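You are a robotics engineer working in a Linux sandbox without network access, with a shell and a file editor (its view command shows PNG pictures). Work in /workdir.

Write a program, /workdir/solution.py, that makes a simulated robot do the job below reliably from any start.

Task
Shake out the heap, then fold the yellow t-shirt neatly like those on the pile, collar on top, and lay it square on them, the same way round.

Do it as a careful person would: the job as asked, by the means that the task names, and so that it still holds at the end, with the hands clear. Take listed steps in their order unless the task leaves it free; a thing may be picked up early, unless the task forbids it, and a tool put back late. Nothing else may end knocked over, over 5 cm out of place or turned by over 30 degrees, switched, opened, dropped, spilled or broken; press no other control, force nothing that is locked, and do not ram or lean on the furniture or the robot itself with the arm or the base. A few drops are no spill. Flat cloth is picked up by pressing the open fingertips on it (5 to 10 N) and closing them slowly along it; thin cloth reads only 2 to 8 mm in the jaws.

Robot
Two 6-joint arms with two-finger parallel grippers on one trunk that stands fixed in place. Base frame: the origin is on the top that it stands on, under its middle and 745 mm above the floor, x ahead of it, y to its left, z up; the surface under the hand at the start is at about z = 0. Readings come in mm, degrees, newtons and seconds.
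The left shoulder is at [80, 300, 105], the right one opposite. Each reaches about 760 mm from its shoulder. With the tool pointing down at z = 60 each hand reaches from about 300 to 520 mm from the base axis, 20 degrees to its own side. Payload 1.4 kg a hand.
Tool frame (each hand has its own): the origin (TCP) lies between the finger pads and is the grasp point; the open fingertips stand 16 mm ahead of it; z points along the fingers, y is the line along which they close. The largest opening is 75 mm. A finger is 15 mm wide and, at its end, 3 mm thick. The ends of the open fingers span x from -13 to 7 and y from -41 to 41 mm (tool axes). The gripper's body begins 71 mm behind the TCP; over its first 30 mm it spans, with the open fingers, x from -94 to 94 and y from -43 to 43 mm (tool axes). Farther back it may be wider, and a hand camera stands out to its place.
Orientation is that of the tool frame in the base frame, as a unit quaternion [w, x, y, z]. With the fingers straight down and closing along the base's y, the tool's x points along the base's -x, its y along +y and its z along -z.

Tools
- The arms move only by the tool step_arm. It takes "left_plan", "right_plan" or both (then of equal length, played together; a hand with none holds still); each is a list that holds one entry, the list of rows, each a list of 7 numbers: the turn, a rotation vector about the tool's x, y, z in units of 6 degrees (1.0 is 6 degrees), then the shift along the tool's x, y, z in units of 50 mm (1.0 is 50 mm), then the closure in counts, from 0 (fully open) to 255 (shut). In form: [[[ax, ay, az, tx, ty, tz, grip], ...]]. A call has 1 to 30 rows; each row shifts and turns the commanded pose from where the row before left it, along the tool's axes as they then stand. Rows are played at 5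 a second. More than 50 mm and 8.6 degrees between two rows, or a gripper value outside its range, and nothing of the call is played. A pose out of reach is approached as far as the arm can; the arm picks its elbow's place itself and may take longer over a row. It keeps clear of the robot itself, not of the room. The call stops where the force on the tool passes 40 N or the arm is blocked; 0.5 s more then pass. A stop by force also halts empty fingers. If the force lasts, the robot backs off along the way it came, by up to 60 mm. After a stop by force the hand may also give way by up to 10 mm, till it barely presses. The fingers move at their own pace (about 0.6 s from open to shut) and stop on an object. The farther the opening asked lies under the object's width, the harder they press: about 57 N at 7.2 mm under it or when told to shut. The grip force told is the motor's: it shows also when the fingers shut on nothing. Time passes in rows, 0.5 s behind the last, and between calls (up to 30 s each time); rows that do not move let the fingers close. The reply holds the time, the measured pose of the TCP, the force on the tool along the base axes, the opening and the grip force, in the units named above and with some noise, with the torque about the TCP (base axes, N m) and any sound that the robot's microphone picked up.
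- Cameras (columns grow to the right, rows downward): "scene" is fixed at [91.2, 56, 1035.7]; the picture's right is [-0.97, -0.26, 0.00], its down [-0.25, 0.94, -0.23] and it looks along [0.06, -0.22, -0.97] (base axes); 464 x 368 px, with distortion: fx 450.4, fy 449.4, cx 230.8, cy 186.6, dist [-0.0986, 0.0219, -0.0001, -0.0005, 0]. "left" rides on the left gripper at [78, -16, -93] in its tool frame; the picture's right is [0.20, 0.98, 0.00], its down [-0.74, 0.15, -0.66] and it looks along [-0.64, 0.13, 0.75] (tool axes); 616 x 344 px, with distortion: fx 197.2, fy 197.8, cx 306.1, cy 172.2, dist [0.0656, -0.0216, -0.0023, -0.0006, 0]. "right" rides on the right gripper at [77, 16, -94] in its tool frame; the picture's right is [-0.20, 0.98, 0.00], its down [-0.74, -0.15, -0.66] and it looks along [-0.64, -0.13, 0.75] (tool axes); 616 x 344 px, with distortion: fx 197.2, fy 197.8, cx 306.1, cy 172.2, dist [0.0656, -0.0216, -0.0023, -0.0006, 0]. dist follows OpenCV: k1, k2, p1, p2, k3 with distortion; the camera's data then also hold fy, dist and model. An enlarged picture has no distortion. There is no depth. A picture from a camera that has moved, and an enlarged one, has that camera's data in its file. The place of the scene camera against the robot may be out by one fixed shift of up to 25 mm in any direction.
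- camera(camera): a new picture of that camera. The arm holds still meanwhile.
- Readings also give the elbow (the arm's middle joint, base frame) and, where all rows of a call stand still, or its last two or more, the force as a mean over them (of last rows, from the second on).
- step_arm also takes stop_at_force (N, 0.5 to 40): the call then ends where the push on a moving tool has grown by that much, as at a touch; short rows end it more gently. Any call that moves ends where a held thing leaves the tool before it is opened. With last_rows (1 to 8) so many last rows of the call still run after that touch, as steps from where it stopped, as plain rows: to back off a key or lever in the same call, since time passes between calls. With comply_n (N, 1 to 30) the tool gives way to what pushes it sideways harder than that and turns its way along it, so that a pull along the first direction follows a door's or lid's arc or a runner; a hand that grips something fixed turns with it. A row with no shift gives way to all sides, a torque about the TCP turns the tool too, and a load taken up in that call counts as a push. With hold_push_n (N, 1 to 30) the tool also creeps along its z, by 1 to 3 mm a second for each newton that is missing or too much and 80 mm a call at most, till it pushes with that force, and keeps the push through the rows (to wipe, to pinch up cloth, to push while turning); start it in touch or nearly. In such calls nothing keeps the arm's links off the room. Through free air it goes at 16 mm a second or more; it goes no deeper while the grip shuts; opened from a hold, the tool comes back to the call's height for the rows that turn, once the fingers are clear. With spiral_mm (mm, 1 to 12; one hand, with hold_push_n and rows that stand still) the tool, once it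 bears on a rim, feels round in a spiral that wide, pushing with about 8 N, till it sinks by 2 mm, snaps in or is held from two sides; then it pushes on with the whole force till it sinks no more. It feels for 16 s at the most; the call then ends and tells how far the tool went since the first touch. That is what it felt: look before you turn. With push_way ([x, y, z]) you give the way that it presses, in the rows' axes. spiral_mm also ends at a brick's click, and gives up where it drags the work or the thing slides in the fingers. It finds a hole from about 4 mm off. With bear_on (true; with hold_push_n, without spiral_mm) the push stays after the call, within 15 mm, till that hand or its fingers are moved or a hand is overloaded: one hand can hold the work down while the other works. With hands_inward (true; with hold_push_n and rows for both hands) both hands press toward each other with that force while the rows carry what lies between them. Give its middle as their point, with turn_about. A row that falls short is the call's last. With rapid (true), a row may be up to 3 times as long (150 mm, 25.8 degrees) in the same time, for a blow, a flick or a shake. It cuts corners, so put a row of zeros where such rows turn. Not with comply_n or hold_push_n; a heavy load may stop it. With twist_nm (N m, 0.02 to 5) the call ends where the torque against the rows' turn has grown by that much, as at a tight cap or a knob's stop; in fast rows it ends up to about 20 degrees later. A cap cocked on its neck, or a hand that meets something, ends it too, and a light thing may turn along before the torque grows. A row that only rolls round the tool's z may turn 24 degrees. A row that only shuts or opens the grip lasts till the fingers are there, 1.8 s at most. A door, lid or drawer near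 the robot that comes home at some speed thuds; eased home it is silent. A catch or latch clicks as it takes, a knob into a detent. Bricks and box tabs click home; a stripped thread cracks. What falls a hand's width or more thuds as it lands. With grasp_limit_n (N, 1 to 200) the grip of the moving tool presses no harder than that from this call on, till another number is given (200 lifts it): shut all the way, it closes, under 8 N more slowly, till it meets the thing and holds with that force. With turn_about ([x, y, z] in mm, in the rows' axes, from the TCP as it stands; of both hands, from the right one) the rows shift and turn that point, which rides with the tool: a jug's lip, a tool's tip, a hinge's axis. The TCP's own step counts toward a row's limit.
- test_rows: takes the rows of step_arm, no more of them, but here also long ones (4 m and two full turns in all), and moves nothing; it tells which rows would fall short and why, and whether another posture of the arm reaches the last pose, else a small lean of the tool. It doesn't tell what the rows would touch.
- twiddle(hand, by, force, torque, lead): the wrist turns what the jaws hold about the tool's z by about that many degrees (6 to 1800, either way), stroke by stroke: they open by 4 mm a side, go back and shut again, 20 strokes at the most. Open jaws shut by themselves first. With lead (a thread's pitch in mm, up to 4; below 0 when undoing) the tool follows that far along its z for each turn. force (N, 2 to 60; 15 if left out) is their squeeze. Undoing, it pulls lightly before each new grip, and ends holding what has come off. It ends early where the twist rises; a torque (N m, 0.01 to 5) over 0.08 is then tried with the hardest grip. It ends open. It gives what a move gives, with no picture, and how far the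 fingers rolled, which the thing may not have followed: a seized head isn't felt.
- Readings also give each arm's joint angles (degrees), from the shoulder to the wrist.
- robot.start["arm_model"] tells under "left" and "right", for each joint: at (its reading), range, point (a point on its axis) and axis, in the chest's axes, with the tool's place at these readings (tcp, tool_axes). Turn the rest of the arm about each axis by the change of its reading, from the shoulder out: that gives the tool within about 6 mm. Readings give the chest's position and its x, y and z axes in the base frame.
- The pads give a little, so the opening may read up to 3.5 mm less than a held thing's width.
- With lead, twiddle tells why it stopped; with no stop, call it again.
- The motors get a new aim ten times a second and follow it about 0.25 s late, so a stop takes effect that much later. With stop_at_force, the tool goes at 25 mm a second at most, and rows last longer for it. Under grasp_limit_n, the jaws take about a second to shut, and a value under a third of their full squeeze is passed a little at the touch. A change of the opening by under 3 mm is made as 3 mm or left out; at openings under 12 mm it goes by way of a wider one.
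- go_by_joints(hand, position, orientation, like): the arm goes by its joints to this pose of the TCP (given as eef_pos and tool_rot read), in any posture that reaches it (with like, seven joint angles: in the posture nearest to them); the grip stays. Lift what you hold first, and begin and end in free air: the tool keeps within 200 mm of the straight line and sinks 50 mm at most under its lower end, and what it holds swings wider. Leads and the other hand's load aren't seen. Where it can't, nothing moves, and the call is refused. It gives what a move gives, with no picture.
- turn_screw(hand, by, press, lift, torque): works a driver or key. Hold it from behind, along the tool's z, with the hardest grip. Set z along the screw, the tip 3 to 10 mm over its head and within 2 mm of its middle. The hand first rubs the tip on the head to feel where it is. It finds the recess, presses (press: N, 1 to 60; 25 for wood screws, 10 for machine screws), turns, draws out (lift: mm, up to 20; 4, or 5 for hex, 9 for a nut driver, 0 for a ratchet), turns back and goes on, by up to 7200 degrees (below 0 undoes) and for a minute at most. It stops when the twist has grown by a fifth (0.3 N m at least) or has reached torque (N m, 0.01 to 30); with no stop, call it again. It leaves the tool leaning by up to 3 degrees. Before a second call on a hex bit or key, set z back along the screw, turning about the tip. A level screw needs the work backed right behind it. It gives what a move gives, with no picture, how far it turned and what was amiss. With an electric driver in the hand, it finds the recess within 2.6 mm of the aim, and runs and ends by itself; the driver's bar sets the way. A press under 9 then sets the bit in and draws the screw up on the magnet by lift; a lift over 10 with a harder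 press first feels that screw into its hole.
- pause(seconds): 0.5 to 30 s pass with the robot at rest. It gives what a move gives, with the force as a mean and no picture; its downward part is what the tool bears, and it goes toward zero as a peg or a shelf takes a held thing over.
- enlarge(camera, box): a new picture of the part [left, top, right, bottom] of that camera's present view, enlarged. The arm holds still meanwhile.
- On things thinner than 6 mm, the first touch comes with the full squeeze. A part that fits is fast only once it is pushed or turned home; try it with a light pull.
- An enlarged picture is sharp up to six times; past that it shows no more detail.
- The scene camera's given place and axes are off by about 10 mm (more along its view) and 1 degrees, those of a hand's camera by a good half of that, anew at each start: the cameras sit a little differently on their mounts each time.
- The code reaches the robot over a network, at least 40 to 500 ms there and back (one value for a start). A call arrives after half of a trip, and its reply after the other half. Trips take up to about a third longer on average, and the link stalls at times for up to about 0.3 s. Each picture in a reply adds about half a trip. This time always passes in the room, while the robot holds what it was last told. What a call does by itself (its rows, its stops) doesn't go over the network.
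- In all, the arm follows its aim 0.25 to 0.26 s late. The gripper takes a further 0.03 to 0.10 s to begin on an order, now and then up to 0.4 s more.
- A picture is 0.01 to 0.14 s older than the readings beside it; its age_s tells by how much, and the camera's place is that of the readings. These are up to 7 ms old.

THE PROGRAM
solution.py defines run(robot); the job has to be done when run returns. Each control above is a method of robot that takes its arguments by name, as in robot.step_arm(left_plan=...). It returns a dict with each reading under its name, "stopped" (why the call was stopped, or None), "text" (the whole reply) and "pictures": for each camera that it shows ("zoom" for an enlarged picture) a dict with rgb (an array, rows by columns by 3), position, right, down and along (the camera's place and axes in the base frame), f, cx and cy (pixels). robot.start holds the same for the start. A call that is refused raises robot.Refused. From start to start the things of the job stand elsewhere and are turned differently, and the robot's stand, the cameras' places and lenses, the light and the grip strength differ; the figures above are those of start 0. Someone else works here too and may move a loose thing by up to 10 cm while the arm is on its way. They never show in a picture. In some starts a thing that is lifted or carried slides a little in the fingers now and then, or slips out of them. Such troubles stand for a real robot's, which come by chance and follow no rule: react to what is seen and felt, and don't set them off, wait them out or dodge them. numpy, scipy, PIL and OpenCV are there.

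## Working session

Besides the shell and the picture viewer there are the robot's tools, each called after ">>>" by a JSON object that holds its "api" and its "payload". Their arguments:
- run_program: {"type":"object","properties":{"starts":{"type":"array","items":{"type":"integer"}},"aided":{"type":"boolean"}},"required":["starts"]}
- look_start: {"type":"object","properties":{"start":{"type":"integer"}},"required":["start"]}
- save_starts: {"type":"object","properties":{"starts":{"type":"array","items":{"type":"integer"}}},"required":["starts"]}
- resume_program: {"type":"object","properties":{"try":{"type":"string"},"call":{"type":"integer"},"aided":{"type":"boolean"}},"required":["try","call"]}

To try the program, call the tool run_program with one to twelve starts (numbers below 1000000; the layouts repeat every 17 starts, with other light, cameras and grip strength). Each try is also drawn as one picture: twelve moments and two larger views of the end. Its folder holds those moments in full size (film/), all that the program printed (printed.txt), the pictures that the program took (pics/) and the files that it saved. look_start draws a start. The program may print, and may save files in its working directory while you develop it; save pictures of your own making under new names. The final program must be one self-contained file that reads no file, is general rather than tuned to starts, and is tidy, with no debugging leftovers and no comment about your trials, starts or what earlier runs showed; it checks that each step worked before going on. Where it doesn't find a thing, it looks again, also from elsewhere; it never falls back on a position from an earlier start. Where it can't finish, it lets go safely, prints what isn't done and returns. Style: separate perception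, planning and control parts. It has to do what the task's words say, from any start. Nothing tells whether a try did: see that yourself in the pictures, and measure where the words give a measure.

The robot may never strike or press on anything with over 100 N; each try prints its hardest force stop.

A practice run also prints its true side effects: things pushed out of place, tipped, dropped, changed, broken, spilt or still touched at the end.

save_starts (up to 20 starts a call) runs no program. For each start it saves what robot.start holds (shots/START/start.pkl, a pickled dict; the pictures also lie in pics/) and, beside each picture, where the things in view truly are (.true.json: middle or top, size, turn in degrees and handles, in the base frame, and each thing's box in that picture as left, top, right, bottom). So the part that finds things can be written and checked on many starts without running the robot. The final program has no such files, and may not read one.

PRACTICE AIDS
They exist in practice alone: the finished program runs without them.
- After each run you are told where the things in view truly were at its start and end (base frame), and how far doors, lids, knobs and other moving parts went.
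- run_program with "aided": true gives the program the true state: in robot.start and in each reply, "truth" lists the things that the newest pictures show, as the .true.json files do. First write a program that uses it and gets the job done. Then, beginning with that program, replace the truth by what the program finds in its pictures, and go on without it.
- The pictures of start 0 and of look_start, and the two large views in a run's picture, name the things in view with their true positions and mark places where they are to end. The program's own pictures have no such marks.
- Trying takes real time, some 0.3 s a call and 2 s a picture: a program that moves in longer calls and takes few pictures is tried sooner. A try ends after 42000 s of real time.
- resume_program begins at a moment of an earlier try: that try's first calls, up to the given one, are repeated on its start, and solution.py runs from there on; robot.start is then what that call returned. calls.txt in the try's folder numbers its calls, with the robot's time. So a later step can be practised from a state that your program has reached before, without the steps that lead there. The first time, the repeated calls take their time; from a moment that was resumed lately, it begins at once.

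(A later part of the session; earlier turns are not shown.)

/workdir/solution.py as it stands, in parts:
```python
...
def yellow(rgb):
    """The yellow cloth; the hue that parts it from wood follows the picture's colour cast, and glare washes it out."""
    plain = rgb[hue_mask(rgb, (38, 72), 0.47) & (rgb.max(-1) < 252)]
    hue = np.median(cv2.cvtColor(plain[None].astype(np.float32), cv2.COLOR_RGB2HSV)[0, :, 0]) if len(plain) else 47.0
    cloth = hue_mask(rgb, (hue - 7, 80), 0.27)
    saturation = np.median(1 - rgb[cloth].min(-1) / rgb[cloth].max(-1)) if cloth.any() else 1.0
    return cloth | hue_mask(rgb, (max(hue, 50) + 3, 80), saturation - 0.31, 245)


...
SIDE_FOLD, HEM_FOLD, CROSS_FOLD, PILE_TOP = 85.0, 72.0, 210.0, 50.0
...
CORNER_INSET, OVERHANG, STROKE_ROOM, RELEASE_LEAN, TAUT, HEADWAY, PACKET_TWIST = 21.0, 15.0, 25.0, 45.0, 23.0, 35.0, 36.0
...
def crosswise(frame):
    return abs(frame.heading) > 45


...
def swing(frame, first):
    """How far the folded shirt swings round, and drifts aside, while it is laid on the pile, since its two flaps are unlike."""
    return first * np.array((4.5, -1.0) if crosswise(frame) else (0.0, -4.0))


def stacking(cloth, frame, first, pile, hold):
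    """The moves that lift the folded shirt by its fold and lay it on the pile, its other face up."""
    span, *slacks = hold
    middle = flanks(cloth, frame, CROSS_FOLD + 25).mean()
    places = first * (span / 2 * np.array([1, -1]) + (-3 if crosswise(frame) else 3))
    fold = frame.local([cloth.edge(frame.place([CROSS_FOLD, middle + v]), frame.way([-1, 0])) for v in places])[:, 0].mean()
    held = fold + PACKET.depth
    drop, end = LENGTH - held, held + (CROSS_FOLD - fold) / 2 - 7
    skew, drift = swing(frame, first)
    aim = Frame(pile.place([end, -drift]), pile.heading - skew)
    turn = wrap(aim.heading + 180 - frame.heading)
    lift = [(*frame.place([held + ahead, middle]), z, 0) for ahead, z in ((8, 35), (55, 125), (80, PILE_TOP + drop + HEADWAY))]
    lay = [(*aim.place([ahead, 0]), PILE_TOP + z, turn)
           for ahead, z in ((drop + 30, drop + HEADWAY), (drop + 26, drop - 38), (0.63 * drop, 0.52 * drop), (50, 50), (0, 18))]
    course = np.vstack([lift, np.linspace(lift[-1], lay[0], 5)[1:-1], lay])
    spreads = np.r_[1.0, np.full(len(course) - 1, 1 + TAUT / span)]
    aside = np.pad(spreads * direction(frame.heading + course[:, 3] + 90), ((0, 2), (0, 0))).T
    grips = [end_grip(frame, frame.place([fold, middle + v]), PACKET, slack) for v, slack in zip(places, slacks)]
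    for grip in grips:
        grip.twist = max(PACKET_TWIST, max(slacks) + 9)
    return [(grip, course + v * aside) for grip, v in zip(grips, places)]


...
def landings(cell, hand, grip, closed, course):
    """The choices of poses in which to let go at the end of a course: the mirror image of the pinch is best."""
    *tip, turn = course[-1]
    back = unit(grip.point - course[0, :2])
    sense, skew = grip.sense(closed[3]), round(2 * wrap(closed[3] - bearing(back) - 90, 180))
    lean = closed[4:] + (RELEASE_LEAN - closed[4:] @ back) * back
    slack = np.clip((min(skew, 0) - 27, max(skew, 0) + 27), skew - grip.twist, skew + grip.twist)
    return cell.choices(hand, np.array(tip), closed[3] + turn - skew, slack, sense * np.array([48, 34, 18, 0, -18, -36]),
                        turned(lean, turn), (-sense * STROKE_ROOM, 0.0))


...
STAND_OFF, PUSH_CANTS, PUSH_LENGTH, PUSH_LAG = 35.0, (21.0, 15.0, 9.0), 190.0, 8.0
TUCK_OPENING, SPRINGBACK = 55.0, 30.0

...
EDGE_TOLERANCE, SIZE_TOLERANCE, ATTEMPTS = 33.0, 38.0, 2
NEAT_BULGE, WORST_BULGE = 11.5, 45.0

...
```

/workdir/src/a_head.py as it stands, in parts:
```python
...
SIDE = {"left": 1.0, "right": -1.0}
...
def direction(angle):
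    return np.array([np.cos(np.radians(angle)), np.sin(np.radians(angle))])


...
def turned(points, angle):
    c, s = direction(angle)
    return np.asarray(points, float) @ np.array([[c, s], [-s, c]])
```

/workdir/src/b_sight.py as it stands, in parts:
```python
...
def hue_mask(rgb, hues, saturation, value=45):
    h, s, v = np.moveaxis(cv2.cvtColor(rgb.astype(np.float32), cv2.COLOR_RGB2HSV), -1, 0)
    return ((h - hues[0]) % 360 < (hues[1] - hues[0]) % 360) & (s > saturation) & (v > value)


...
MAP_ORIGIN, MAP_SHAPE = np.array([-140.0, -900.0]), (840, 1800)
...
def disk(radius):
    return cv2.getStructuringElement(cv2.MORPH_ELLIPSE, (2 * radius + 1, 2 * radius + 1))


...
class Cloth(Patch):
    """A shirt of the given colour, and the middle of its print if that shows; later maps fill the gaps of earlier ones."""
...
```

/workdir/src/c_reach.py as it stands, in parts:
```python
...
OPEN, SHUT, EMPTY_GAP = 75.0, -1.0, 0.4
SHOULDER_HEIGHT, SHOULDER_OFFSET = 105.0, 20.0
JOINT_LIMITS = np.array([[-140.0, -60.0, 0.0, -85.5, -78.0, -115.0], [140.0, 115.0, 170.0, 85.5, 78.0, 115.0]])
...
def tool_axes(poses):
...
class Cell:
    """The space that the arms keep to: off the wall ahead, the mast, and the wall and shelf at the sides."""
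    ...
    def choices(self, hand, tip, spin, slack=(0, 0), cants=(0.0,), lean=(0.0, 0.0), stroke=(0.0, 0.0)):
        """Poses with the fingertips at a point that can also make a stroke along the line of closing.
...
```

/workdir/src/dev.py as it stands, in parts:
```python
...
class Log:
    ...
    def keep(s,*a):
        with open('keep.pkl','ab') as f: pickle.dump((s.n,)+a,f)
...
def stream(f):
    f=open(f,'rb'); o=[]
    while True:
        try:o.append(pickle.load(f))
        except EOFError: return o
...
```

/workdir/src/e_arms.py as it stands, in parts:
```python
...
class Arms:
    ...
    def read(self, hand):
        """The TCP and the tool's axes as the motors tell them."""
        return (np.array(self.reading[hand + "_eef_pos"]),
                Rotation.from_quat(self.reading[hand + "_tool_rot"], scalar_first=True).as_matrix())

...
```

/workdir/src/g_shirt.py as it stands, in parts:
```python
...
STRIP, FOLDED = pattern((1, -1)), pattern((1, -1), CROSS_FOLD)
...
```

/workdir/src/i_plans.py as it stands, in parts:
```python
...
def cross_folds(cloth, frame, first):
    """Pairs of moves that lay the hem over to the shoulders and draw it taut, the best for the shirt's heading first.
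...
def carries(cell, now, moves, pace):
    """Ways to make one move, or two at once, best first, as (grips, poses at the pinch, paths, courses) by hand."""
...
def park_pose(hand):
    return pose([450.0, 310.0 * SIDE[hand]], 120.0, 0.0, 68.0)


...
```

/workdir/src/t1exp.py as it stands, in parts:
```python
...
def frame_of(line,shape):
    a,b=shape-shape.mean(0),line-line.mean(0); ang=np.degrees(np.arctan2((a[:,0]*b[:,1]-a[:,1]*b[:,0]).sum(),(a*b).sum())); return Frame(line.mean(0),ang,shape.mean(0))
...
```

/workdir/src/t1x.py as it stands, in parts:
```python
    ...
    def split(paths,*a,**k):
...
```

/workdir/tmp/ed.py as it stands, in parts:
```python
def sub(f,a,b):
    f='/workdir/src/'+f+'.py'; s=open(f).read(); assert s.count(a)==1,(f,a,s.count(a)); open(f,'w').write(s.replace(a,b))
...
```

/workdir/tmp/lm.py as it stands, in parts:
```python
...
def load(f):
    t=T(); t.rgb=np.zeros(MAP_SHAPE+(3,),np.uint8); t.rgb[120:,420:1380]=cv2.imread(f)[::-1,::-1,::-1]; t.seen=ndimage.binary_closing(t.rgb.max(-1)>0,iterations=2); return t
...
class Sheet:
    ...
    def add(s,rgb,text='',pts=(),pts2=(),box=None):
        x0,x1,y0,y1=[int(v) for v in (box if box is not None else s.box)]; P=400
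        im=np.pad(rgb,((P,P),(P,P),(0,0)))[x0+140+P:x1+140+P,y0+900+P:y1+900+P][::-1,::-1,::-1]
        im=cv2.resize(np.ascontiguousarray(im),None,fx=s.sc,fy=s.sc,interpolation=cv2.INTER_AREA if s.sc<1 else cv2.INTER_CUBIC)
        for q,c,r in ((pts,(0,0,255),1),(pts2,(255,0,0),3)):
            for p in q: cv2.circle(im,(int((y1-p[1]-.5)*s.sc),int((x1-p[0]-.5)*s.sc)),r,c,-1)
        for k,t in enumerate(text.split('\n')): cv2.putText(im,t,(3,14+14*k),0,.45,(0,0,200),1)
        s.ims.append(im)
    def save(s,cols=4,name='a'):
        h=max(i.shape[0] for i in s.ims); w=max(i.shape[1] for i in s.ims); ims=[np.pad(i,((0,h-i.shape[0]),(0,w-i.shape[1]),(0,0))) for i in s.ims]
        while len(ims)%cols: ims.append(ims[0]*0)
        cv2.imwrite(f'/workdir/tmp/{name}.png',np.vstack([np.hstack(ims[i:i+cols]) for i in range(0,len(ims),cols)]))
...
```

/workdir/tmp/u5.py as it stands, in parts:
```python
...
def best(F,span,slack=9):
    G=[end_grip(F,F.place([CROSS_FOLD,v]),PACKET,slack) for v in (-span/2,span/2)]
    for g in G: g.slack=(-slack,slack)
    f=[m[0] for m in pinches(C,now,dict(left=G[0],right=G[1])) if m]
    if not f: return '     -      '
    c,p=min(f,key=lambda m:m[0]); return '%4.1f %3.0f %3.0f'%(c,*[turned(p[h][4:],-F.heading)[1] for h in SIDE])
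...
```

```bash
cd /workdir/tmp; cat > c1.py <<'EOF'
from lm import *
from i_plans import *
import re
rows=[]
for d in sorted(glob.glob('/workdir/runs/05[23]_*')+glob.glob('/workdir/runs/04[56]_*')):
    s=int(d.split('start')[-1]); k=0
    for line in open(d+'/log.txt'):
        if line.startswith('# take'):
            k+=1
            A=re.findall(r"'(left|right)': array\(\[([^\]]*)\]",line); A=[(h,np.array(eval(v))) for h,v in A]
            for h,p in A[len(A)//2:]:
                if p[2]>150: continue
                ax=tool_axes(p); low=p[2]-100*ax[2,2]-44*ax[2,0]-58
                box=min(p[2]+np.array([x,y,z])@ax[2] for x in (-94,) for y in (-20,20) for z in (-71,))
                rows.append((low,box,s,k,h,p[2],p[4:]@direction(p[3]),p[4:]@direction(p[3]+90)))
rows.sort(key=lambda r:r[0])
for r in rows[:16]: print('%.0f %.0f'%r[:2],*r[2:5],'z %.0f tilt %.0f cant %.0f'%r[5:])
print(len(rows))
EOF
python c1.py
cat > c2.py <<'EOF'
from lm import *
import b_sight
def yellow2(rgb):
    plain = rgb[hue_mask(rgb, (38, 72), 0.47) & (rgb.max(-1) < 252)]
    hue = np.median(cv2.cvtColor(plain[None].astype(np.float32), cv2.COLOR_RGB2HSV)[0, :, 0]) if len(plain) else 47.0
    cloth = hue_mask(rgb, (hue - 7, 80), 0.27)
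    saturation = np.median(1 - rgb[cloth].min(-1) / rgb[cloth].max(-1)) if cloth.any() else 1.0
    cloth &= hue_mask(rgb, (hue - 1.5, 80), 0.0) | hue_mask(rgb, (0, 80), 0.72 * saturation)
    return cloth | hue_mask(rgb, (max(hue, 50) + 3, 80), saturation - 0.31, 245)
R=[]
for d in sorted(glob.glob('/workdir/runs/05[23]_*')):
    M=stream(d+'/maps.pkl')
    pick=[m for m in M if m[0][8:-4] in ('top','back')]+[m for m in M if m[0][8:-4] in ('hem',)][-1:]
    for m in pick:
        t=load(d+'/'+m[0]); a,b=Cloth([t]),Cloth([t],yellow2)
        R.append((a.area-b.area,d[-3:]+m[0][3:-4],t.rgb if abs(a.area-b.area)>500 else None,a.outline,b.outline,a.centre))
R.sort(key=lambda r:-r[0]); print([(int(r[0]),r[1]) for r in R])
S=Sheet(.7)
for e,n,rgb,a,b,c in R[:18]:
    if rgb is None: break
    w=300 if 'hem' in n else 200; S.sc=140/w
    rgb=rgb.copy(); q=(b-MAP_ORIGIN).astype(int); m=np.zeros(MAP_SHAPE,np.uint8); m[q[:,0],q[:,1]]=1; rgb[cv2.dilate(m,disk(1))>0]=(0,0,255)
    S.add(rgb,f'{n} {e:.0f}',a[::8],box=(c[0]-w,c[0]+w,c[1]-w,c[1]+w))
S.save(6)
EOF
time python c2.py
```

```text
6 6 279 5 right z 30 tilt -40 cant 34
9 15 242 9 right z 28 tilt -28 cant 48
13 14 254 6 right z 30 tilt -36 cant 34
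14 22 244 5 right z 28 tilt -24 cant 48
14 22 237 5 right z 28 tilt -24 cant 48
14 22 235 7 right z 28 tilt -24 cant 48
19 29 264 5 right z 28 tilt -20 cant 48
19 29 269 5 right z 28 tilt -20 cant 48
19 29 278 5 right z 28 tilt -20 cant 48
19 29 241 5 right z 28 tilt -20 cant 48
19 29 279 6 right z 28 tilt -20 cant 48
19 29 258 7 right z 28 tilt -20 cant 48
19 29 275 5 right z 28 tilt -20 cant 48
19 29 248 7 right z 28 tilt -20 cant 48
19 32 269 4 right z 24 tilt -16 cant -48
19 32 247 8 right z 24 tilt -16 cant -48
346Traceback (most recent call last):
  File "/workdir/tmp/c2.py", line 15, in <module>
    t=load(d+'/'+m[0]); a,b=Cloth([t]),Cloth([t],yellow2)
                            ~~~~~^^^^^
  File "/workdir/src/b_sight.py", line 167, in __init__
    super().__init__(fabric, seen, colour.__name__ + " shirt")
    ~~~~~~~~~~~~~~~~^^^^^^^^^^^^^^^^^^^^^^^^^^^^^^^^^^^^^^^^^^
  File "/workdir/src/b_sight.py", line 128, in __init__
    raise Setback(f"the {name} is not in view")
a_head.Setback: the yellow shirt is not in view

real	0m1.562s
user	0m1.669s
sys	0m0.183s
```

View /workdir/tmp/a.png

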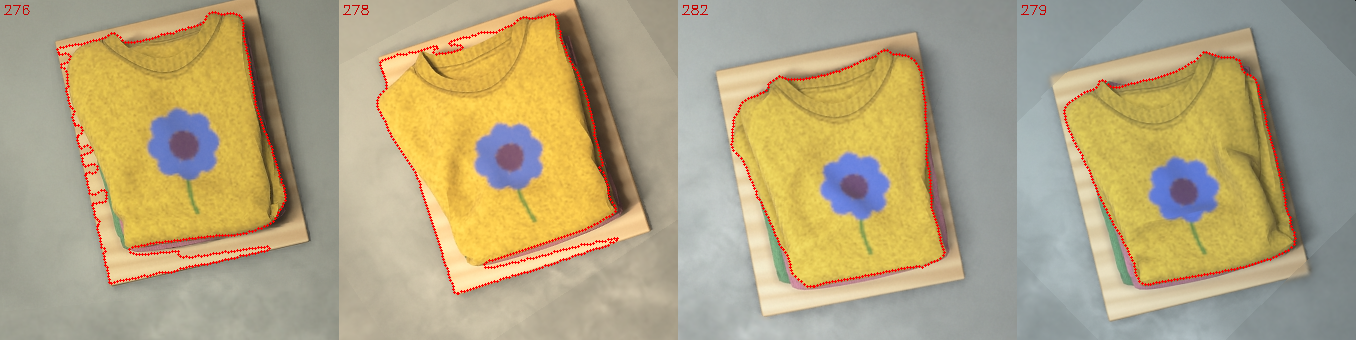

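```bash
cd /workdir/tmp; python - <<'EOF'
s=open('c2.py').read()
s=s.replace("t=load(d+'/'+m[0]); a,b=Cloth([t]),Cloth([t],yellow2)","t=load(d+'/'+m[0])\n        try: a,b=Cloth([t]),Cloth([t],yellow2)\n        except Setback: continue").replace("in ('top','back')]","in ('top',)]+[m for m in M if m[0][8:-4]=='back'][:1]")
open('c2.py','w').write(s)
EOF
time python c2.py
```

```text
[(4940, '276_370_top'), (4416, '278_277_top'), (3623, '272_320_back'), (3044, '257_304_top'), (2860, '266_308_back'), (2357, '259_305_back'), (1916, '278_300_back'), (1879, '259_280_top'), (1854, '270_169_hem'), (1782, '272_183_hem'), (1724, '259_175_hem'), (1675, '270_302_top'), (1497, '269_176_hem'), (1483, '260_186_hem'), (1095, '278_169_hem'), (1053, '269_294_top'), (1034, '271_169_hem'), (968, '265_174_hem'), (891, '262_186_hem'), (814, '257_179_hem'), (772, '264_172_hem'), (764, '266_181_hem'), (681, '275_166_hem'), (632, '270_325_back'), (625, '261_442_back'), (612, '257_328_back'), (574, '268_186_hem'), (571, '276_393_back'), (567, '279_306_top'), (533, '284_186_hem'), (474, '279_329_back'), (455, '260_291_top'), (443, '277_182_hem'), (416, '261_419_top'), (414, '271_305_back'), (391, '284_285_top'), (371, '263_169_hem'), (367, '260_316_back'), (350, '264_282_top'), (343, '262_416_top'), (317, '263_319_back'), (316, '256_320_top'), (305, '269_318_back'), (272, '266_286_top'), (253, '256_196_hem'), (248, '277_295_top'), (246, '262_438_back'), (239, '282_282_top'), (227, '271_278_top'), (220, '264_305_back'), (199, '280_312_back'), (197, '282_175_hem'), (146, '282_306_back'), (143, '280_290_top'), (133, '256_341_back'), (122, '280_164_hem'), (121, '267_434_hem'), (120, '275_302_back'), (110, '265_342_top'), (99, '279_166_hem'), (85, '263_297_top'), (77, '277_318_back'), (59, '265_363_back'),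 (59, '275_280_top'), (39, '276_222_hem'), (26, '284_306_back'), (22, '268_290_top'), (21, '272_298_top'), (11, '261_159_hem'), (10, '268_312_back')]
real	0m34.015s
user	0m33.274s
sys	0m2.791s
```

View /workdir/tmp/a.png

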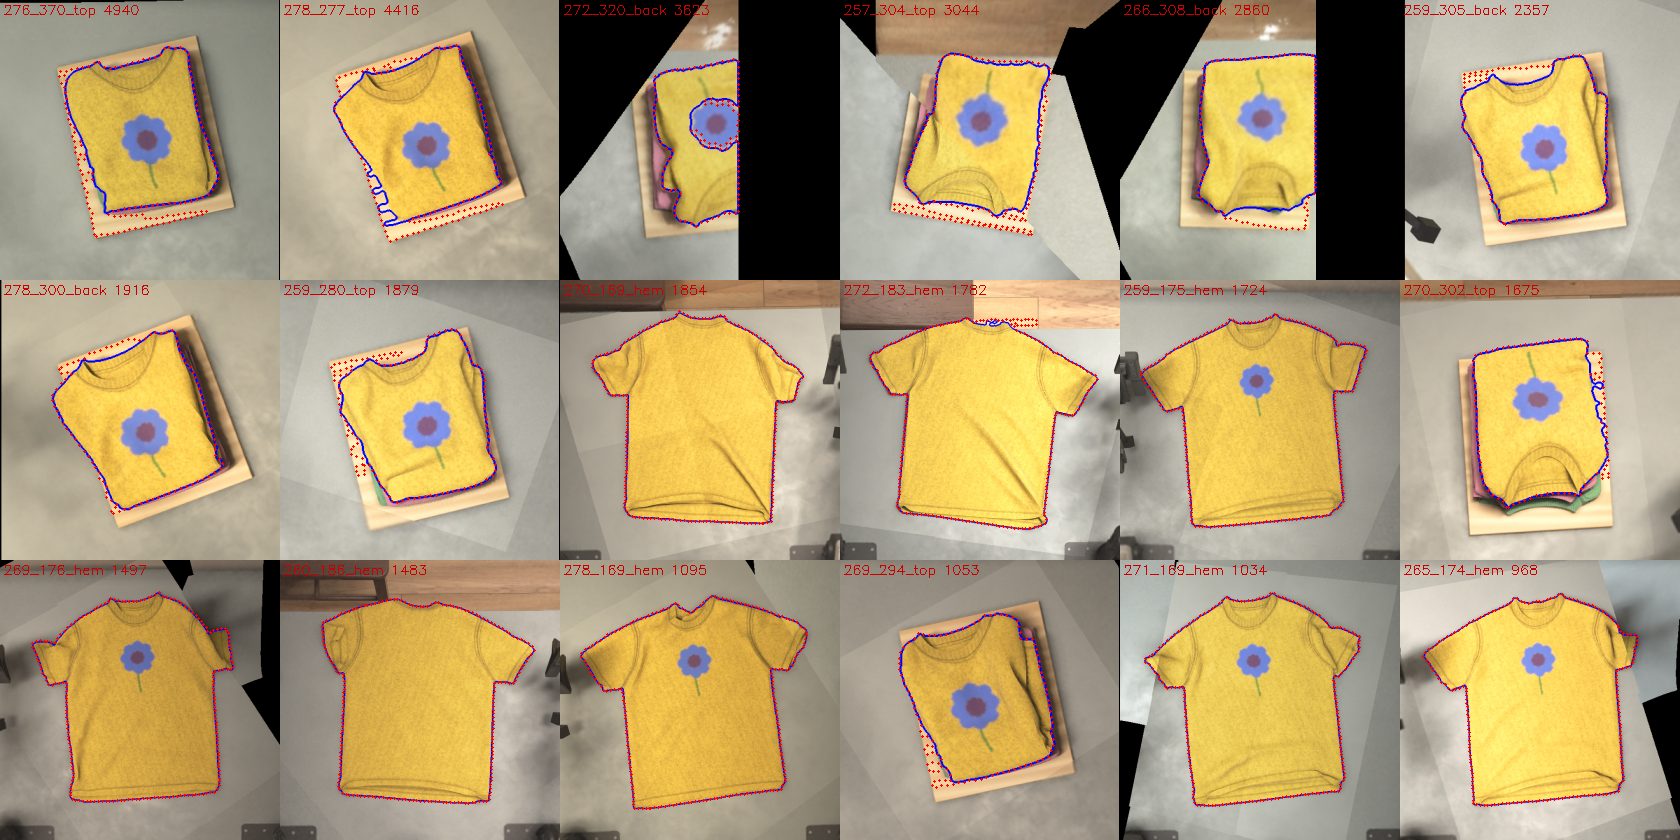

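```bash
cd /workdir/tmp; cat > e64.py <<'EOF'
from ed import *
sub('b_sight','''    """The yellow cloth; the hue that parts it from wood follows the picture's colour cast, and glare washes it out."""''',
'''    """The yellow cloth, whose hue follows the picture's colour cast; wood is redder and paler, and glare washes the cloth out."""''')
sub('b_sight','''    return cloth | hue_mask(rgb, (max(hue, 50) + 3, 80)''','''    cloth &= hue_mask(rgb, (hue - 1.5, 80), 0.0) | hue_mask(rgb, (0, 80), 0.72 * saturation)
    return cloth | hue_mask(rgb, (max(hue, 50) + 3, 80)''')
sub('i_plans','''    """The choices of poses in which to let go at the end of a course: the mirror image of the pinch is best."""''',
'''    """The choices of poses in which to let go at the end of a course: the mirror image of the pinch is best.

    The arm sags as it arrives, so poses cost more in which the gripper's body is close over the table.
    """''')
sub('i_plans','''    return cell.choices(hand, np.array(tip), closed[3] + turn - skew, slack, sense * np.array([48, 34, 18, 0, -18, -36]),
                        turned(lean, turn), (-sense * STROKE_ROOM, 0.0))
''','''    pairs, costs = cell.choices(hand, np.array(tip), closed[3] + turn - skew, slack, sense * np.array([48, 34, 18, 0, -18, -36]),
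                                turned(lean, turn), (-sense * STROKE_ROOM, 0.0))
    lowest = pairs[:, 0, 2] + (tool_axes(pairs[:, 0])[:, 2] @ BODY_CORNERS.T).min(1) if len(pairs) else 0.0
    return pairs, costs + np.maximum(21 - lowest, 0) / 2
''')
sub('c_reach','''SHOULDER_HEIGHT, SHOULDER_OFFSET =''','''BODY_CORNERS = np.array([[-94.0, -20.0, -71.0], [-94.0, 20.0, -71.0]])
SHOULDER_HEIGHT, SHOULDER_OFFSET =''')
sub('i_plans','np.array((4.5, -1.0) if','np.array((3.0, -3.0) if')
sub('i_plans','held + (CROSS_FOLD - fold) / 2 - 7\n','held + (CROSS_FOLD - fold) / 2 - (7 if crosswise(frame) else 4)\n')
sub('i_plans','TUCK_OPENING, SPRINGBACK = 55.0, 30.0','TUCK_OPENING, SPRINGBACK = 55.0, 24.0')
sub('j_job','NEAT_BULGE, WORST_BULGE = 11.5, 45.0','NEAT_BULGE, WORST_BULGE = 14.0, 45.0')
EOF
python e64.py; cd ..; python tmp/build.py /workdir/solution.py; cd tmp; (python drybuilt.py /workdir/solution.py 0 > dry0.txt 2>&1 &) ; (python drybuilt.py /workdir/solution.py 3 > dry3.txt 2>&1 &) ; cd ..; cat tmp/build.py; cat src/a_head.py src/d_calib.py; sed -n 260,400p src/c_reach.py; awk 'length>140' solution.py | wc -l; grep -n "DEV\|V\.get\|note(\|probe\|\.show(\|truth\|open(" solution.py | head
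```

```text
2435 lines; longest 139
# build.py [out] -> one tidy file
import re,sys
order='a_head b_sight g_shirt c_reach d_calib i_plans e_arms f_station h_moves j_job'.split()
parts=[]
for m in order:
    L=[l for l in open(f'/workdir/src/{m}.py').read().split('\n') if not l.endswith('# DEV') and not re.match(r'from [a-z]_\w+ import \*',l)]
    parts.append('\n'.join(L).strip('\n'))
s='\n\n\n'.join(parts)+'\n'
assert 'V[' not in s and 'DEV' not in s and '.note(' not in s
compile(s,'solution','exec'); open(sys.argv[1] if len(sys.argv)>1 else '/workdir/tmp/built.py','w').write(s); print(s.count('\n'),'lines; longest',max(map(len,s.split('\n'))))
"""Shake out a heaped t-shirt, fold it, and lay it on the pile of folded shirts.

Lengths are in mm and angles in degrees, in the robot's base frame.
"""
import contextlib
import itertools
import re
from typing import NamedTuple

import cv2
import numpy as np
from scipy import ndimage
from scipy.optimize import least_squares
from scipy.spatial.distance import cdist
from scipy.spatial.transform import Rotation

SIDE = {"left": 1.0, "right": -1.0}
OTHER = {"left": "right", "right": "left"}
V = {}  # DEV


class Setback(Exception):
    """A step did not have the effect that it should have had."""


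class NoWay(Setback):
    """A step was not begun, because the arms cannot make it."""


class Missed(Setback):
    """The fingers came up empty, and the cloth lies as before."""


class Slipped(Setback):
    """Cloth has left the fingers that held it."""


class Untidy(Setback):
    """The cloth has not taken the shape that a fold should give it."""


class Bumped(Setback):
    """A move was stopped by force."""


def unit(v):
    v = np.asarray(v, float)
    return v / max(np.linalg.norm(v), 1e-9)


def direction(angle):
    return np.array([np.cos(np.radians(angle)), np.sin(np.radians(angle))])


def bearing(v):
    return float(np.degrees(np.arctan2(v[1], v[0])))


def wrap(angle, period=360.0):
    return (angle + period / 2) % period - period / 2


def turned(points, angle):
    c, s = direction(angle)
    return np.asarray(points, float) @ np.array([[c, s], [-s, c]])
from b_sight import *
from c_reach import *
# =============================================================================
# Perception: calibration of the arms and the scene camera
# =============================================================================

SHUT_FINGERS = np.array([(x, side * y, z) for side in (-1, 1) for x, y, z in
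                         ((7, 2.0, 16), (-5, 2.0, 16), (7, 10.0, -14), (-35, 3.0, -14))])
OPEN_FINGERS = np.array([[7.0, -39.0, 16.0], [7.0, 39.0, 16.0]])


def find_fingertips(zoom, tcp, axes):
    """The pixel where the shut fingers end, found by their sharp outline near the expected place, or None."""
    expected = zoom.pixels(tcp + FINGERTIP * axes[:, 2])
    corners = zoom.pixels(tcp + SHUT_FINGERS @ axes.T) - expected
    hull = cv2.convexHull(corners.astype(np.float32), returnPoints=False).ravel()
    light = np.log(zoom.rgb.max(-1).astype(np.float32) + 10)
    slope = np.stack(np.gradient(cv2.GaussianBlur(light, (0, 0), 1.3) - cv2.GaussianBlur(light, (0, 0), 4.0))[::-1], -1)
    edges = []
    for ends in zip(hull, np.roll(hull, -1)):
        front, rear = sorted(ends, key=lambda k: -SHUT_FINGERS[k, 2])
        edge = corners[rear] - corners[front]
        if SHUT_FINGERS[front, 2] > 0 and np.linalg.norm(edge) > 8:
            outward = turned(unit(edge), 90)
            outward *= np.sign(outward @ (corners[front] - corners.mean(0)))
            rise = np.pad(np.tanh(slope @ outward / 0.04), 250)
            lines = [250 + np.linspace(corners[front], corners[front] + turned(edge, swing), 12)[1:-1]
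                     for swing in range(-9, 10, 3)]
            edges.append(np.max([np.mean([rise[v:v + zoom.size[1], u:u + zoom.size[0]] for u, v in line.round().astype(int)], 0)
                                 for line in lines], 0))
    score = np.mean(edges, 0) + np.min(edges, 0)
    distance = np.linalg.norm(np.stack(np.indices(score.shape)[::-1], -1) - expected, axis=-1)
    score[distance > 75 * zoom.focal[0] / np.linalg.norm(tcp - zoom.position)] = 0
    return np.array(np.unravel_index(score.argmax(), score.shape)[::-1], float) if score.max() > 1.05 else None


def find_own_fingertips(views):
    """The pixels where the open fingers end in their hand's pictures, in which they alone stay in place."""
    light = np.mean([np.log(cv2.GaussianBlur(view.rgb.max(-1).astype(np.float32), (0, 0), 0.7) + 10) for view in views], 0)
    shade, pixels = light - ndimage.grey_closing(light, (1, 41)), []
    for u, v in views[0].pixels(OPEN_FINGERS).round().astype(int) - [40, 38]:
        window = shade[v:v + 85, u:u + 80]
        finger = largest_patch(window < np.percentile(window, 3) / 2)
        top = (finger.sum(1) >= 2).argmax()
        pixels.append([u + np.flatnonzero(finger[top]).mean(), v + top - 0.5])
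    return np.array(pixels)


def find_edges(view, points, outward):
    """Pixels on the shirt's edge near where these points of it should show, and which of them were clearly found."""
    expected = view.pixels(points)
    across = view.pixels(points + np.cross(outward, [0, 0, 1])) - expected
    across = turned(across, 90) / np.maximum(np.linalg.norm(across, axis=1, keepdims=True), 1e-6)
    across *= np.sign(dot(across, view.pixels(points + outward) - expected))[:, None]
    lines = (expected[:, None] + np.arange(-26, 26.5, 0.5)[:, None] * across[:, None]).astype(np.float32)
    rgb = cv2.remap(cv2.GaussianBlur(view.rgb, (0, 0), 0.8), lines, None, cv2.INTER_LINEAR).astype(float)
    tint = (rgb[..., :2].min(-1) - rgb[..., 2]) / (rgb.max(-1) + 20)
    rows, at = np.arange(len(points)), ndimage.gaussian_filter1d(tint, 2.5, axis=1, order=1)[:, 8:-8].argmin(1) + 8
    pixels = lines[rows, at]
    sharp = tint[rows, at + 8] < np.minimum(tint[rows, at - 8] - 0.12, 0.22)
    return pixels, sharp & view.clear(pixels, 5) & view.shows(points)


def rotation(degrees):
    return cv2.Rodrigues(np.radians(degrees))[0]


def tempered(misses):
    """Misses scaled so that gross ones count for little."""
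    return np.sign(misses) * 2 * np.sqrt(np.log1p(np.square(misses) / 4))


class Calibration:
    """The joints' offsets and the cameras' true places, fitted to all that has been seen and felt so far."""
    SPREAD = np.array([1.5, 1.5, 1.5, 2.5, 2.5, 3.0] * 2 + ([0.6] * 3 + [6.0] * 3) * 2 + [1.0] * 3 + [18.0] * 3 + [2.0])

    def __init__(self, scene):
        self.eye = scene.position
        self.evidence = {hand: [] for hand in SIDE}
        self.adopt(np.zeros(self.SPREAD.size))

    def adopt(self, values):
        *parts, self.give = values * self.SPREAD
        self.values, parts = values, np.reshape(parts, (5, 6))
        self.offsets = dict(zip(SIDE, np.radians(parts[:2])))
        self.mounts = {hand: (rotation(part[:3]), part[3:]) for hand, part in zip(SIDE, parts[2:4])}
        self.scene_turn, self.true_eye = rotation(parts[4, :3]), self.eye + parts[4, 3:]

    def scene_view(self, picture):
        return View(picture, self.scene_turn, self.true_eye - self.scene_turn @ self.eye)

    def hand_view(self, picture, hand, tool, opening=OPEN):
        (tcp, axes), (turn, shift) = offset_tool(hand, *tool, self.offsets[hand]), self.mounts[hand]
        turn = axes @ turn @ tool[1].T
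        view = View(picture, turn, tcp + axes @ shift - turn @ tool[0])
        view.fingertips = view.pixels(tcp + OPEN_FINGERS * [1, opening / OPEN, 1] @ axes.T)
        return view

    def add_sighting(self, hand, tool, ray):
        """The scene camera saw the shut fingertips along this ray."""
        ray = unit(ray) @ self.scene_turn
        self.evidence[hand].append((tool, lambda tcp, axes: tempered(
            np.cross(tcp + FINGERTIP * axes[:, 2] - self.true_eye, self.scene_turn @ ray) / 2.5)))

    def add_touch(self, hand, tool):
        """The shut fingertips were on the table, but for the arm's give."""
        self.evidence[hand].append((tool, lambda tcp, axes: tempered(
            tcp[2:] + FINGERTIP * axes[2, 2] - np.hypot(5.5 * axes[2, 0], 2.5 * axes[2, 1]) + self.give)))

    def on_cloth(self, scene_rays):
        """Where rays of the scene camera, in its uncorrected axes, meet the cloth on the table."""
        rays = scene_rays @ self.scene_turn.T
        return self.true_eye + rays * (EDGE_HEIGHT - self.true_eye[2]) / rays[:, 2:]

    def add_survey(self, shots, points, outward):
        """The hands' cameras took these (tool, picture) of their open fingers and of an edge that the scene camera mapped."""
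        scene_rays = (points - self.true_eye) @ self.scene_turn
        for hand in shots:
            own = [View(picture, axes.T, -axes.T @ tcp) for (tcp, axes), picture in shots[hand]]
            if len(own) >= 6:
                self.add_fingertips(hand, shots[hand][0][0], own)
            for (tool, picture), local in zip(shots[hand], own):
                view, points = self.hand_view(picture, hand, tool), self.on_cloth(scene_rays)
                pixels, found = find_edges(view, points, outward)
                found &= np.linalg.norm(points - view.position, axis=1) < 3 * view.position[2]
                if found.sum() > 8:
                    self.add_edge(hand, tool, local.position, local.rays(pixels[found]), scene_rays[found], outward[found])
        self.fit()

    def add_fingertips(self, hand, tool, views):
        camera, rays = views[0].position, views[0].rays(find_own_fingertips(views))
        self.evidence[hand].append((tool, lambda *_: tempered(
            np.cross((OPEN_FINGERS - self.mounts[hand][1]) @ self.mounts[hand][0] - camera, rays).ravel())))
        self.fit()

    def add_edge(self, hand, tool, camera, rays, scene_rays, outward):
        def misses(tcp, axes):
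            turn, shift = self.mounts[hand]
            eye, seen = tcp + axes @ (turn @ camera + shift), rays @ (axes @ turn).T
            seen *= (EDGE_HEIGHT - eye[2]) / seen[:, 2:]
            distance = np.linalg.norm(seen, axis=1)
            doubt = (0.7 + distance / 200) * distance / eye[2]
            return tempered(dot(eye + seen - self.on_cloth(scene_rays), outward) / doubt) * np.sqrt(12 / len(rays))

        self.evidence[hand].append((tool, misses))

    def fit(self):
        def residuals(values):
            self.adopt(values)
            found = [values]
            for hand, evidence in self.evidence.items():
                if evidence:
                    tools = offset_tool(hand, *map(np.array, zip(*(tool for tool, _ in evidence))), self.offsets[hand])
                    found += [misses(*tool) for (_, misses), *tool in zip(evidence, *tools)]
            return np.concatenate(found)

        self.adopt(least_squares(residuals, self.values, ftol=1e-4, max_nfev=40).x)
            eased = np.flatnonzero(strain <= 0.9)
            worst = max(worst, strain[eased[0] if len(eased) else -1:].max(), 2 * (strain.max() - max(strain[0], 0.5)))
        return worst

    def plan(self, now, keys, firm_keys=(), step=16.0):
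        """Fine paths through each moving hand's key poses, where the keys lie on them, and their worst strain."""
        keys = {hand: np.vstack([now[hand], *way]) for hand, way in keys.items()}
        counts = np.ceil(np.maximum(spacing(keys, step, step / 2), 1e-3))
        marks = np.r_[0, np.cumsum(counts)].astype(int)
        ticks = np.arange(marks[-1] + 1)
        firm = np.isin(ticks, [0, *marks[1:][list(firm_keys)]])
        paths = {hand: np.tile(now[hand], (len(ticks), 1)) for hand in SIDE}
        for hand, way in keys.items():
            paths[hand] = resample(way, np.interp(ticks, marks, np.arange(len(marks))))
        order = sorted(keys, key=lambda hand: SIDE[hand] * self.open_side)
        for hand in order:
            other = paths[OTHER[hand]]
            first_of_two = len(order) == 2 and hand == order[0]
            obstacle = (other[:, None, :3], np.array([55.0])) if first_of_two else self.obstacle(OTHER[hand], other)
            paths[hand] = self.lean_path(hand, paths[hand], firm, obstacle)
        if len(order) == 2 and self.worst_strain(now, paths) > 1.0:
            for hand in order:
                paths[hand] = self.lean_path(hand, paths[hand], firm, self.obstacle(OTHER[hand], paths[OTHER[hand]]))
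        paths = {hand: paths[hand] for hand in keys}
        return paths, marks, self.worst_strain(now, paths)

    def caution(self, now, paths):
        """For each step of the paths, 0 where the arms are far apart, rising to 1 where they pass closely."""
        left, right = (self.obstacle(hand, paths.get(hand, now[hand][None]))[0] for hand in SIDE)
        gap = (np.linalg.norm(left[:, :, None] - right[:, None], axis=-1) - BALL_RADII[:, None] - BALL_RADII).min((1, 2))
        return np.interp(np.minimum(gap[1:], gap[:-1]), [ARM_GAP + 10, ARM_GAP + 45], [1, 0])

    def rows(self, now, keys, firm_keys, pace, turn_pace):
        """Clear paths with one pose a row, or None. `pace` is in mm a row: one value, or one for each key."""
        for step in (16.0, 7.0):
            paths, marks, strain = self.plan(now, keys, firm_keys, step)
            if strain <= 1.0:
                break
        else:
            return None
        least = self.caution(now, paths) * spacing(paths, 32.0, 10.0)
        for slowing in (1.0, 0.6, 0.35):
            ticks = [0.0]
            for first, last, speed in zip(marks, marks[1:], np.broadcast_to(pace, len(marks) - 1)):
                part = {hand: path[first:last + 1] for hand, path in paths.items()}
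                length = np.r_[0, np.cumsum(np.maximum(spacing(part, speed, turn_pace), least[first:last]) + 1e-9)] / slowing
                ticks += list(first + np.interp(np.linspace(0, length[-1], max(int(length[-1] + 0.95), 1) + 1)[1:],
                                                length, np.arange(len(length))))
            coarse = {hand: resample(path, ticks) for hand, path in paths.items()}
            between = {hand: resample(path, np.arange(0, len(path) - 0.9, 0.25)) for hand, path in coarse.items()}
            if self.worst_strain(now, between) <= 1.1:
                return coarse
        return paths

    def hop(self, now, targets, height, detour):
        """Paths up, across and down; a detour bends them towards the table's middle, or if below 0 round the arm's foot."""
        keys = {}
        for hand, target in targets.items():
            first, last = (p + max(height - p[2], 0.0) * UP for p in (now[hand], target))
            middle = (first + last) / 2
            via = [420.0, 130.0 * SIDE[hand]] if detour > 0 else foot(hand) + 330 * unit(middle[:2] - foot(hand))
            middle[:2] += abs(detour) * (via - middle[:2])
            keys[hand] = [first, middle, last, target]
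        fresh = [k for k in range(4) if k == 3 or (detour or k != 1) and any(
            abs(way[k] - (way[3] if k else now[hand])).max() > 1 for hand, way in keys.items())]
        return self.rows(now, {hand: [way[k] for k in fresh] for hand, way in keys.items()}, [-1], 85.0, 20.0)

    def route(self, now, targets, height):
        """Legs that bring empty hands to their targets, together or one after the other, or None."""
        for share, detour in ((1.0, 0.0), (0.7, 0.0), (1.0, 1.0), (0.7, 0.7), (1.0, -1.0), (0.0, 0.0), (0.0, 0.7)):
            paths = self.hop(now, targets, share * height, detour)
            if paths is not None:
                return [paths]
        for hand in targets if len(targets) == 2 else ():
            first = self.route(now, {hand: targets[hand]}, height)
            second = first and self.route({**now, hand: targets[hand]}, {OTHER[hand]: targets[OTHER[hand]]}, height)
            if second:
                return first + second
        return None


def spacing(paths, pace, turn_pace):
    """How many rows each step of these simultaneous paths takes."""
    steps = np.array([np.diff(path, axis=0) for path in paths.values()])
    return np.maximum(np.linalg.norm(steps[..., :3], axis=-1) / pace,
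                      np.linalg.norm(steps[..., 3:], axis=-1) / turn_pace).max(0)
0
```

```bash
cd /workdir/tmp; cat > c3.py <<'EOF'
from lm import *
from i_plans import *
from t1exp import frame_of
for d in ['053_start279','046_start254','045_start242','053_start278']:
    d='/workdir/runs/'+d; M=stream(d+'/maps.pkl')
    h=[m for m in M if m[0][8:-4] in ('side','tuck')][-1]
    cloth,frame=Cloth([load(d+'/'+h[0])]),frame_of(h[2][1],STRIP)
    cell=Cell(); cell.open_side=1; cell.offsets=[k for k in stream(d+'/keep.pkl') if k[1]=='state'][-1][2]
    now={k:park_pose(k) for k in SIDE}
    w=next((w for moves in cross_folds(cloth,frame,-1.0) for w in carries(cell,now,moves,45.)),None)
    print(d[-3:],type(w[0]['left']).__name__,{k:p[-1] for k,p in w[2].items()},flush=True)
EOF
time python c3.py; cat dry0.txt dry3.txt
```

```text
279 SlantScoop {'left': array([ 343.6, -171.6,   33.1,   52.3,    2. ,  -26.8]), 'right': array([ 234.9, -185.2,   28.5,  -51.7,   25.2,   45.5])}
254 SlantScoop {'left': array([ 339.5, -177.2,   32.9,   52. ,   -3.1,  -33.1]), 'right': array([ 240.7, -190.9,   31.1,  -61. ,   18.1,   37.5])}
242 SlantScoop {'left': array([ 337. , -168.5,   33.1,   45. ,   -4.3,  -29.7]), 'right': array([ 255.9, -184.6,   28.5,  -51. ,   22.2,   48.8])}
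278 SlantScoop {'left': array([ 350.3, -165.4,   33.1,   55.5,    3.5,  -26.7]), 'right': array([ 245.9, -185.4,   28.5,  -47.5,   21.9,   47.2])}
real	0m36.639s
user	0m22.096s
sys	0m0.167s
```

```bash
cd /workdir/tmp; for i in $(seq 60); do [ -s dry0.txt ] && [ -s dry3.txt ] && break; sleep 2; done; cat dry0.txt dry3.txt; rm -rf src054; cp -r ../src src054; cp ../solution.py sol_054.py
```

```text
0 sim 417.8 cpu 73.6 The shirt lies folded on the pile. []
3 sim 369.4 cpu 51.5 The shirt lies folded on the pile. []
```

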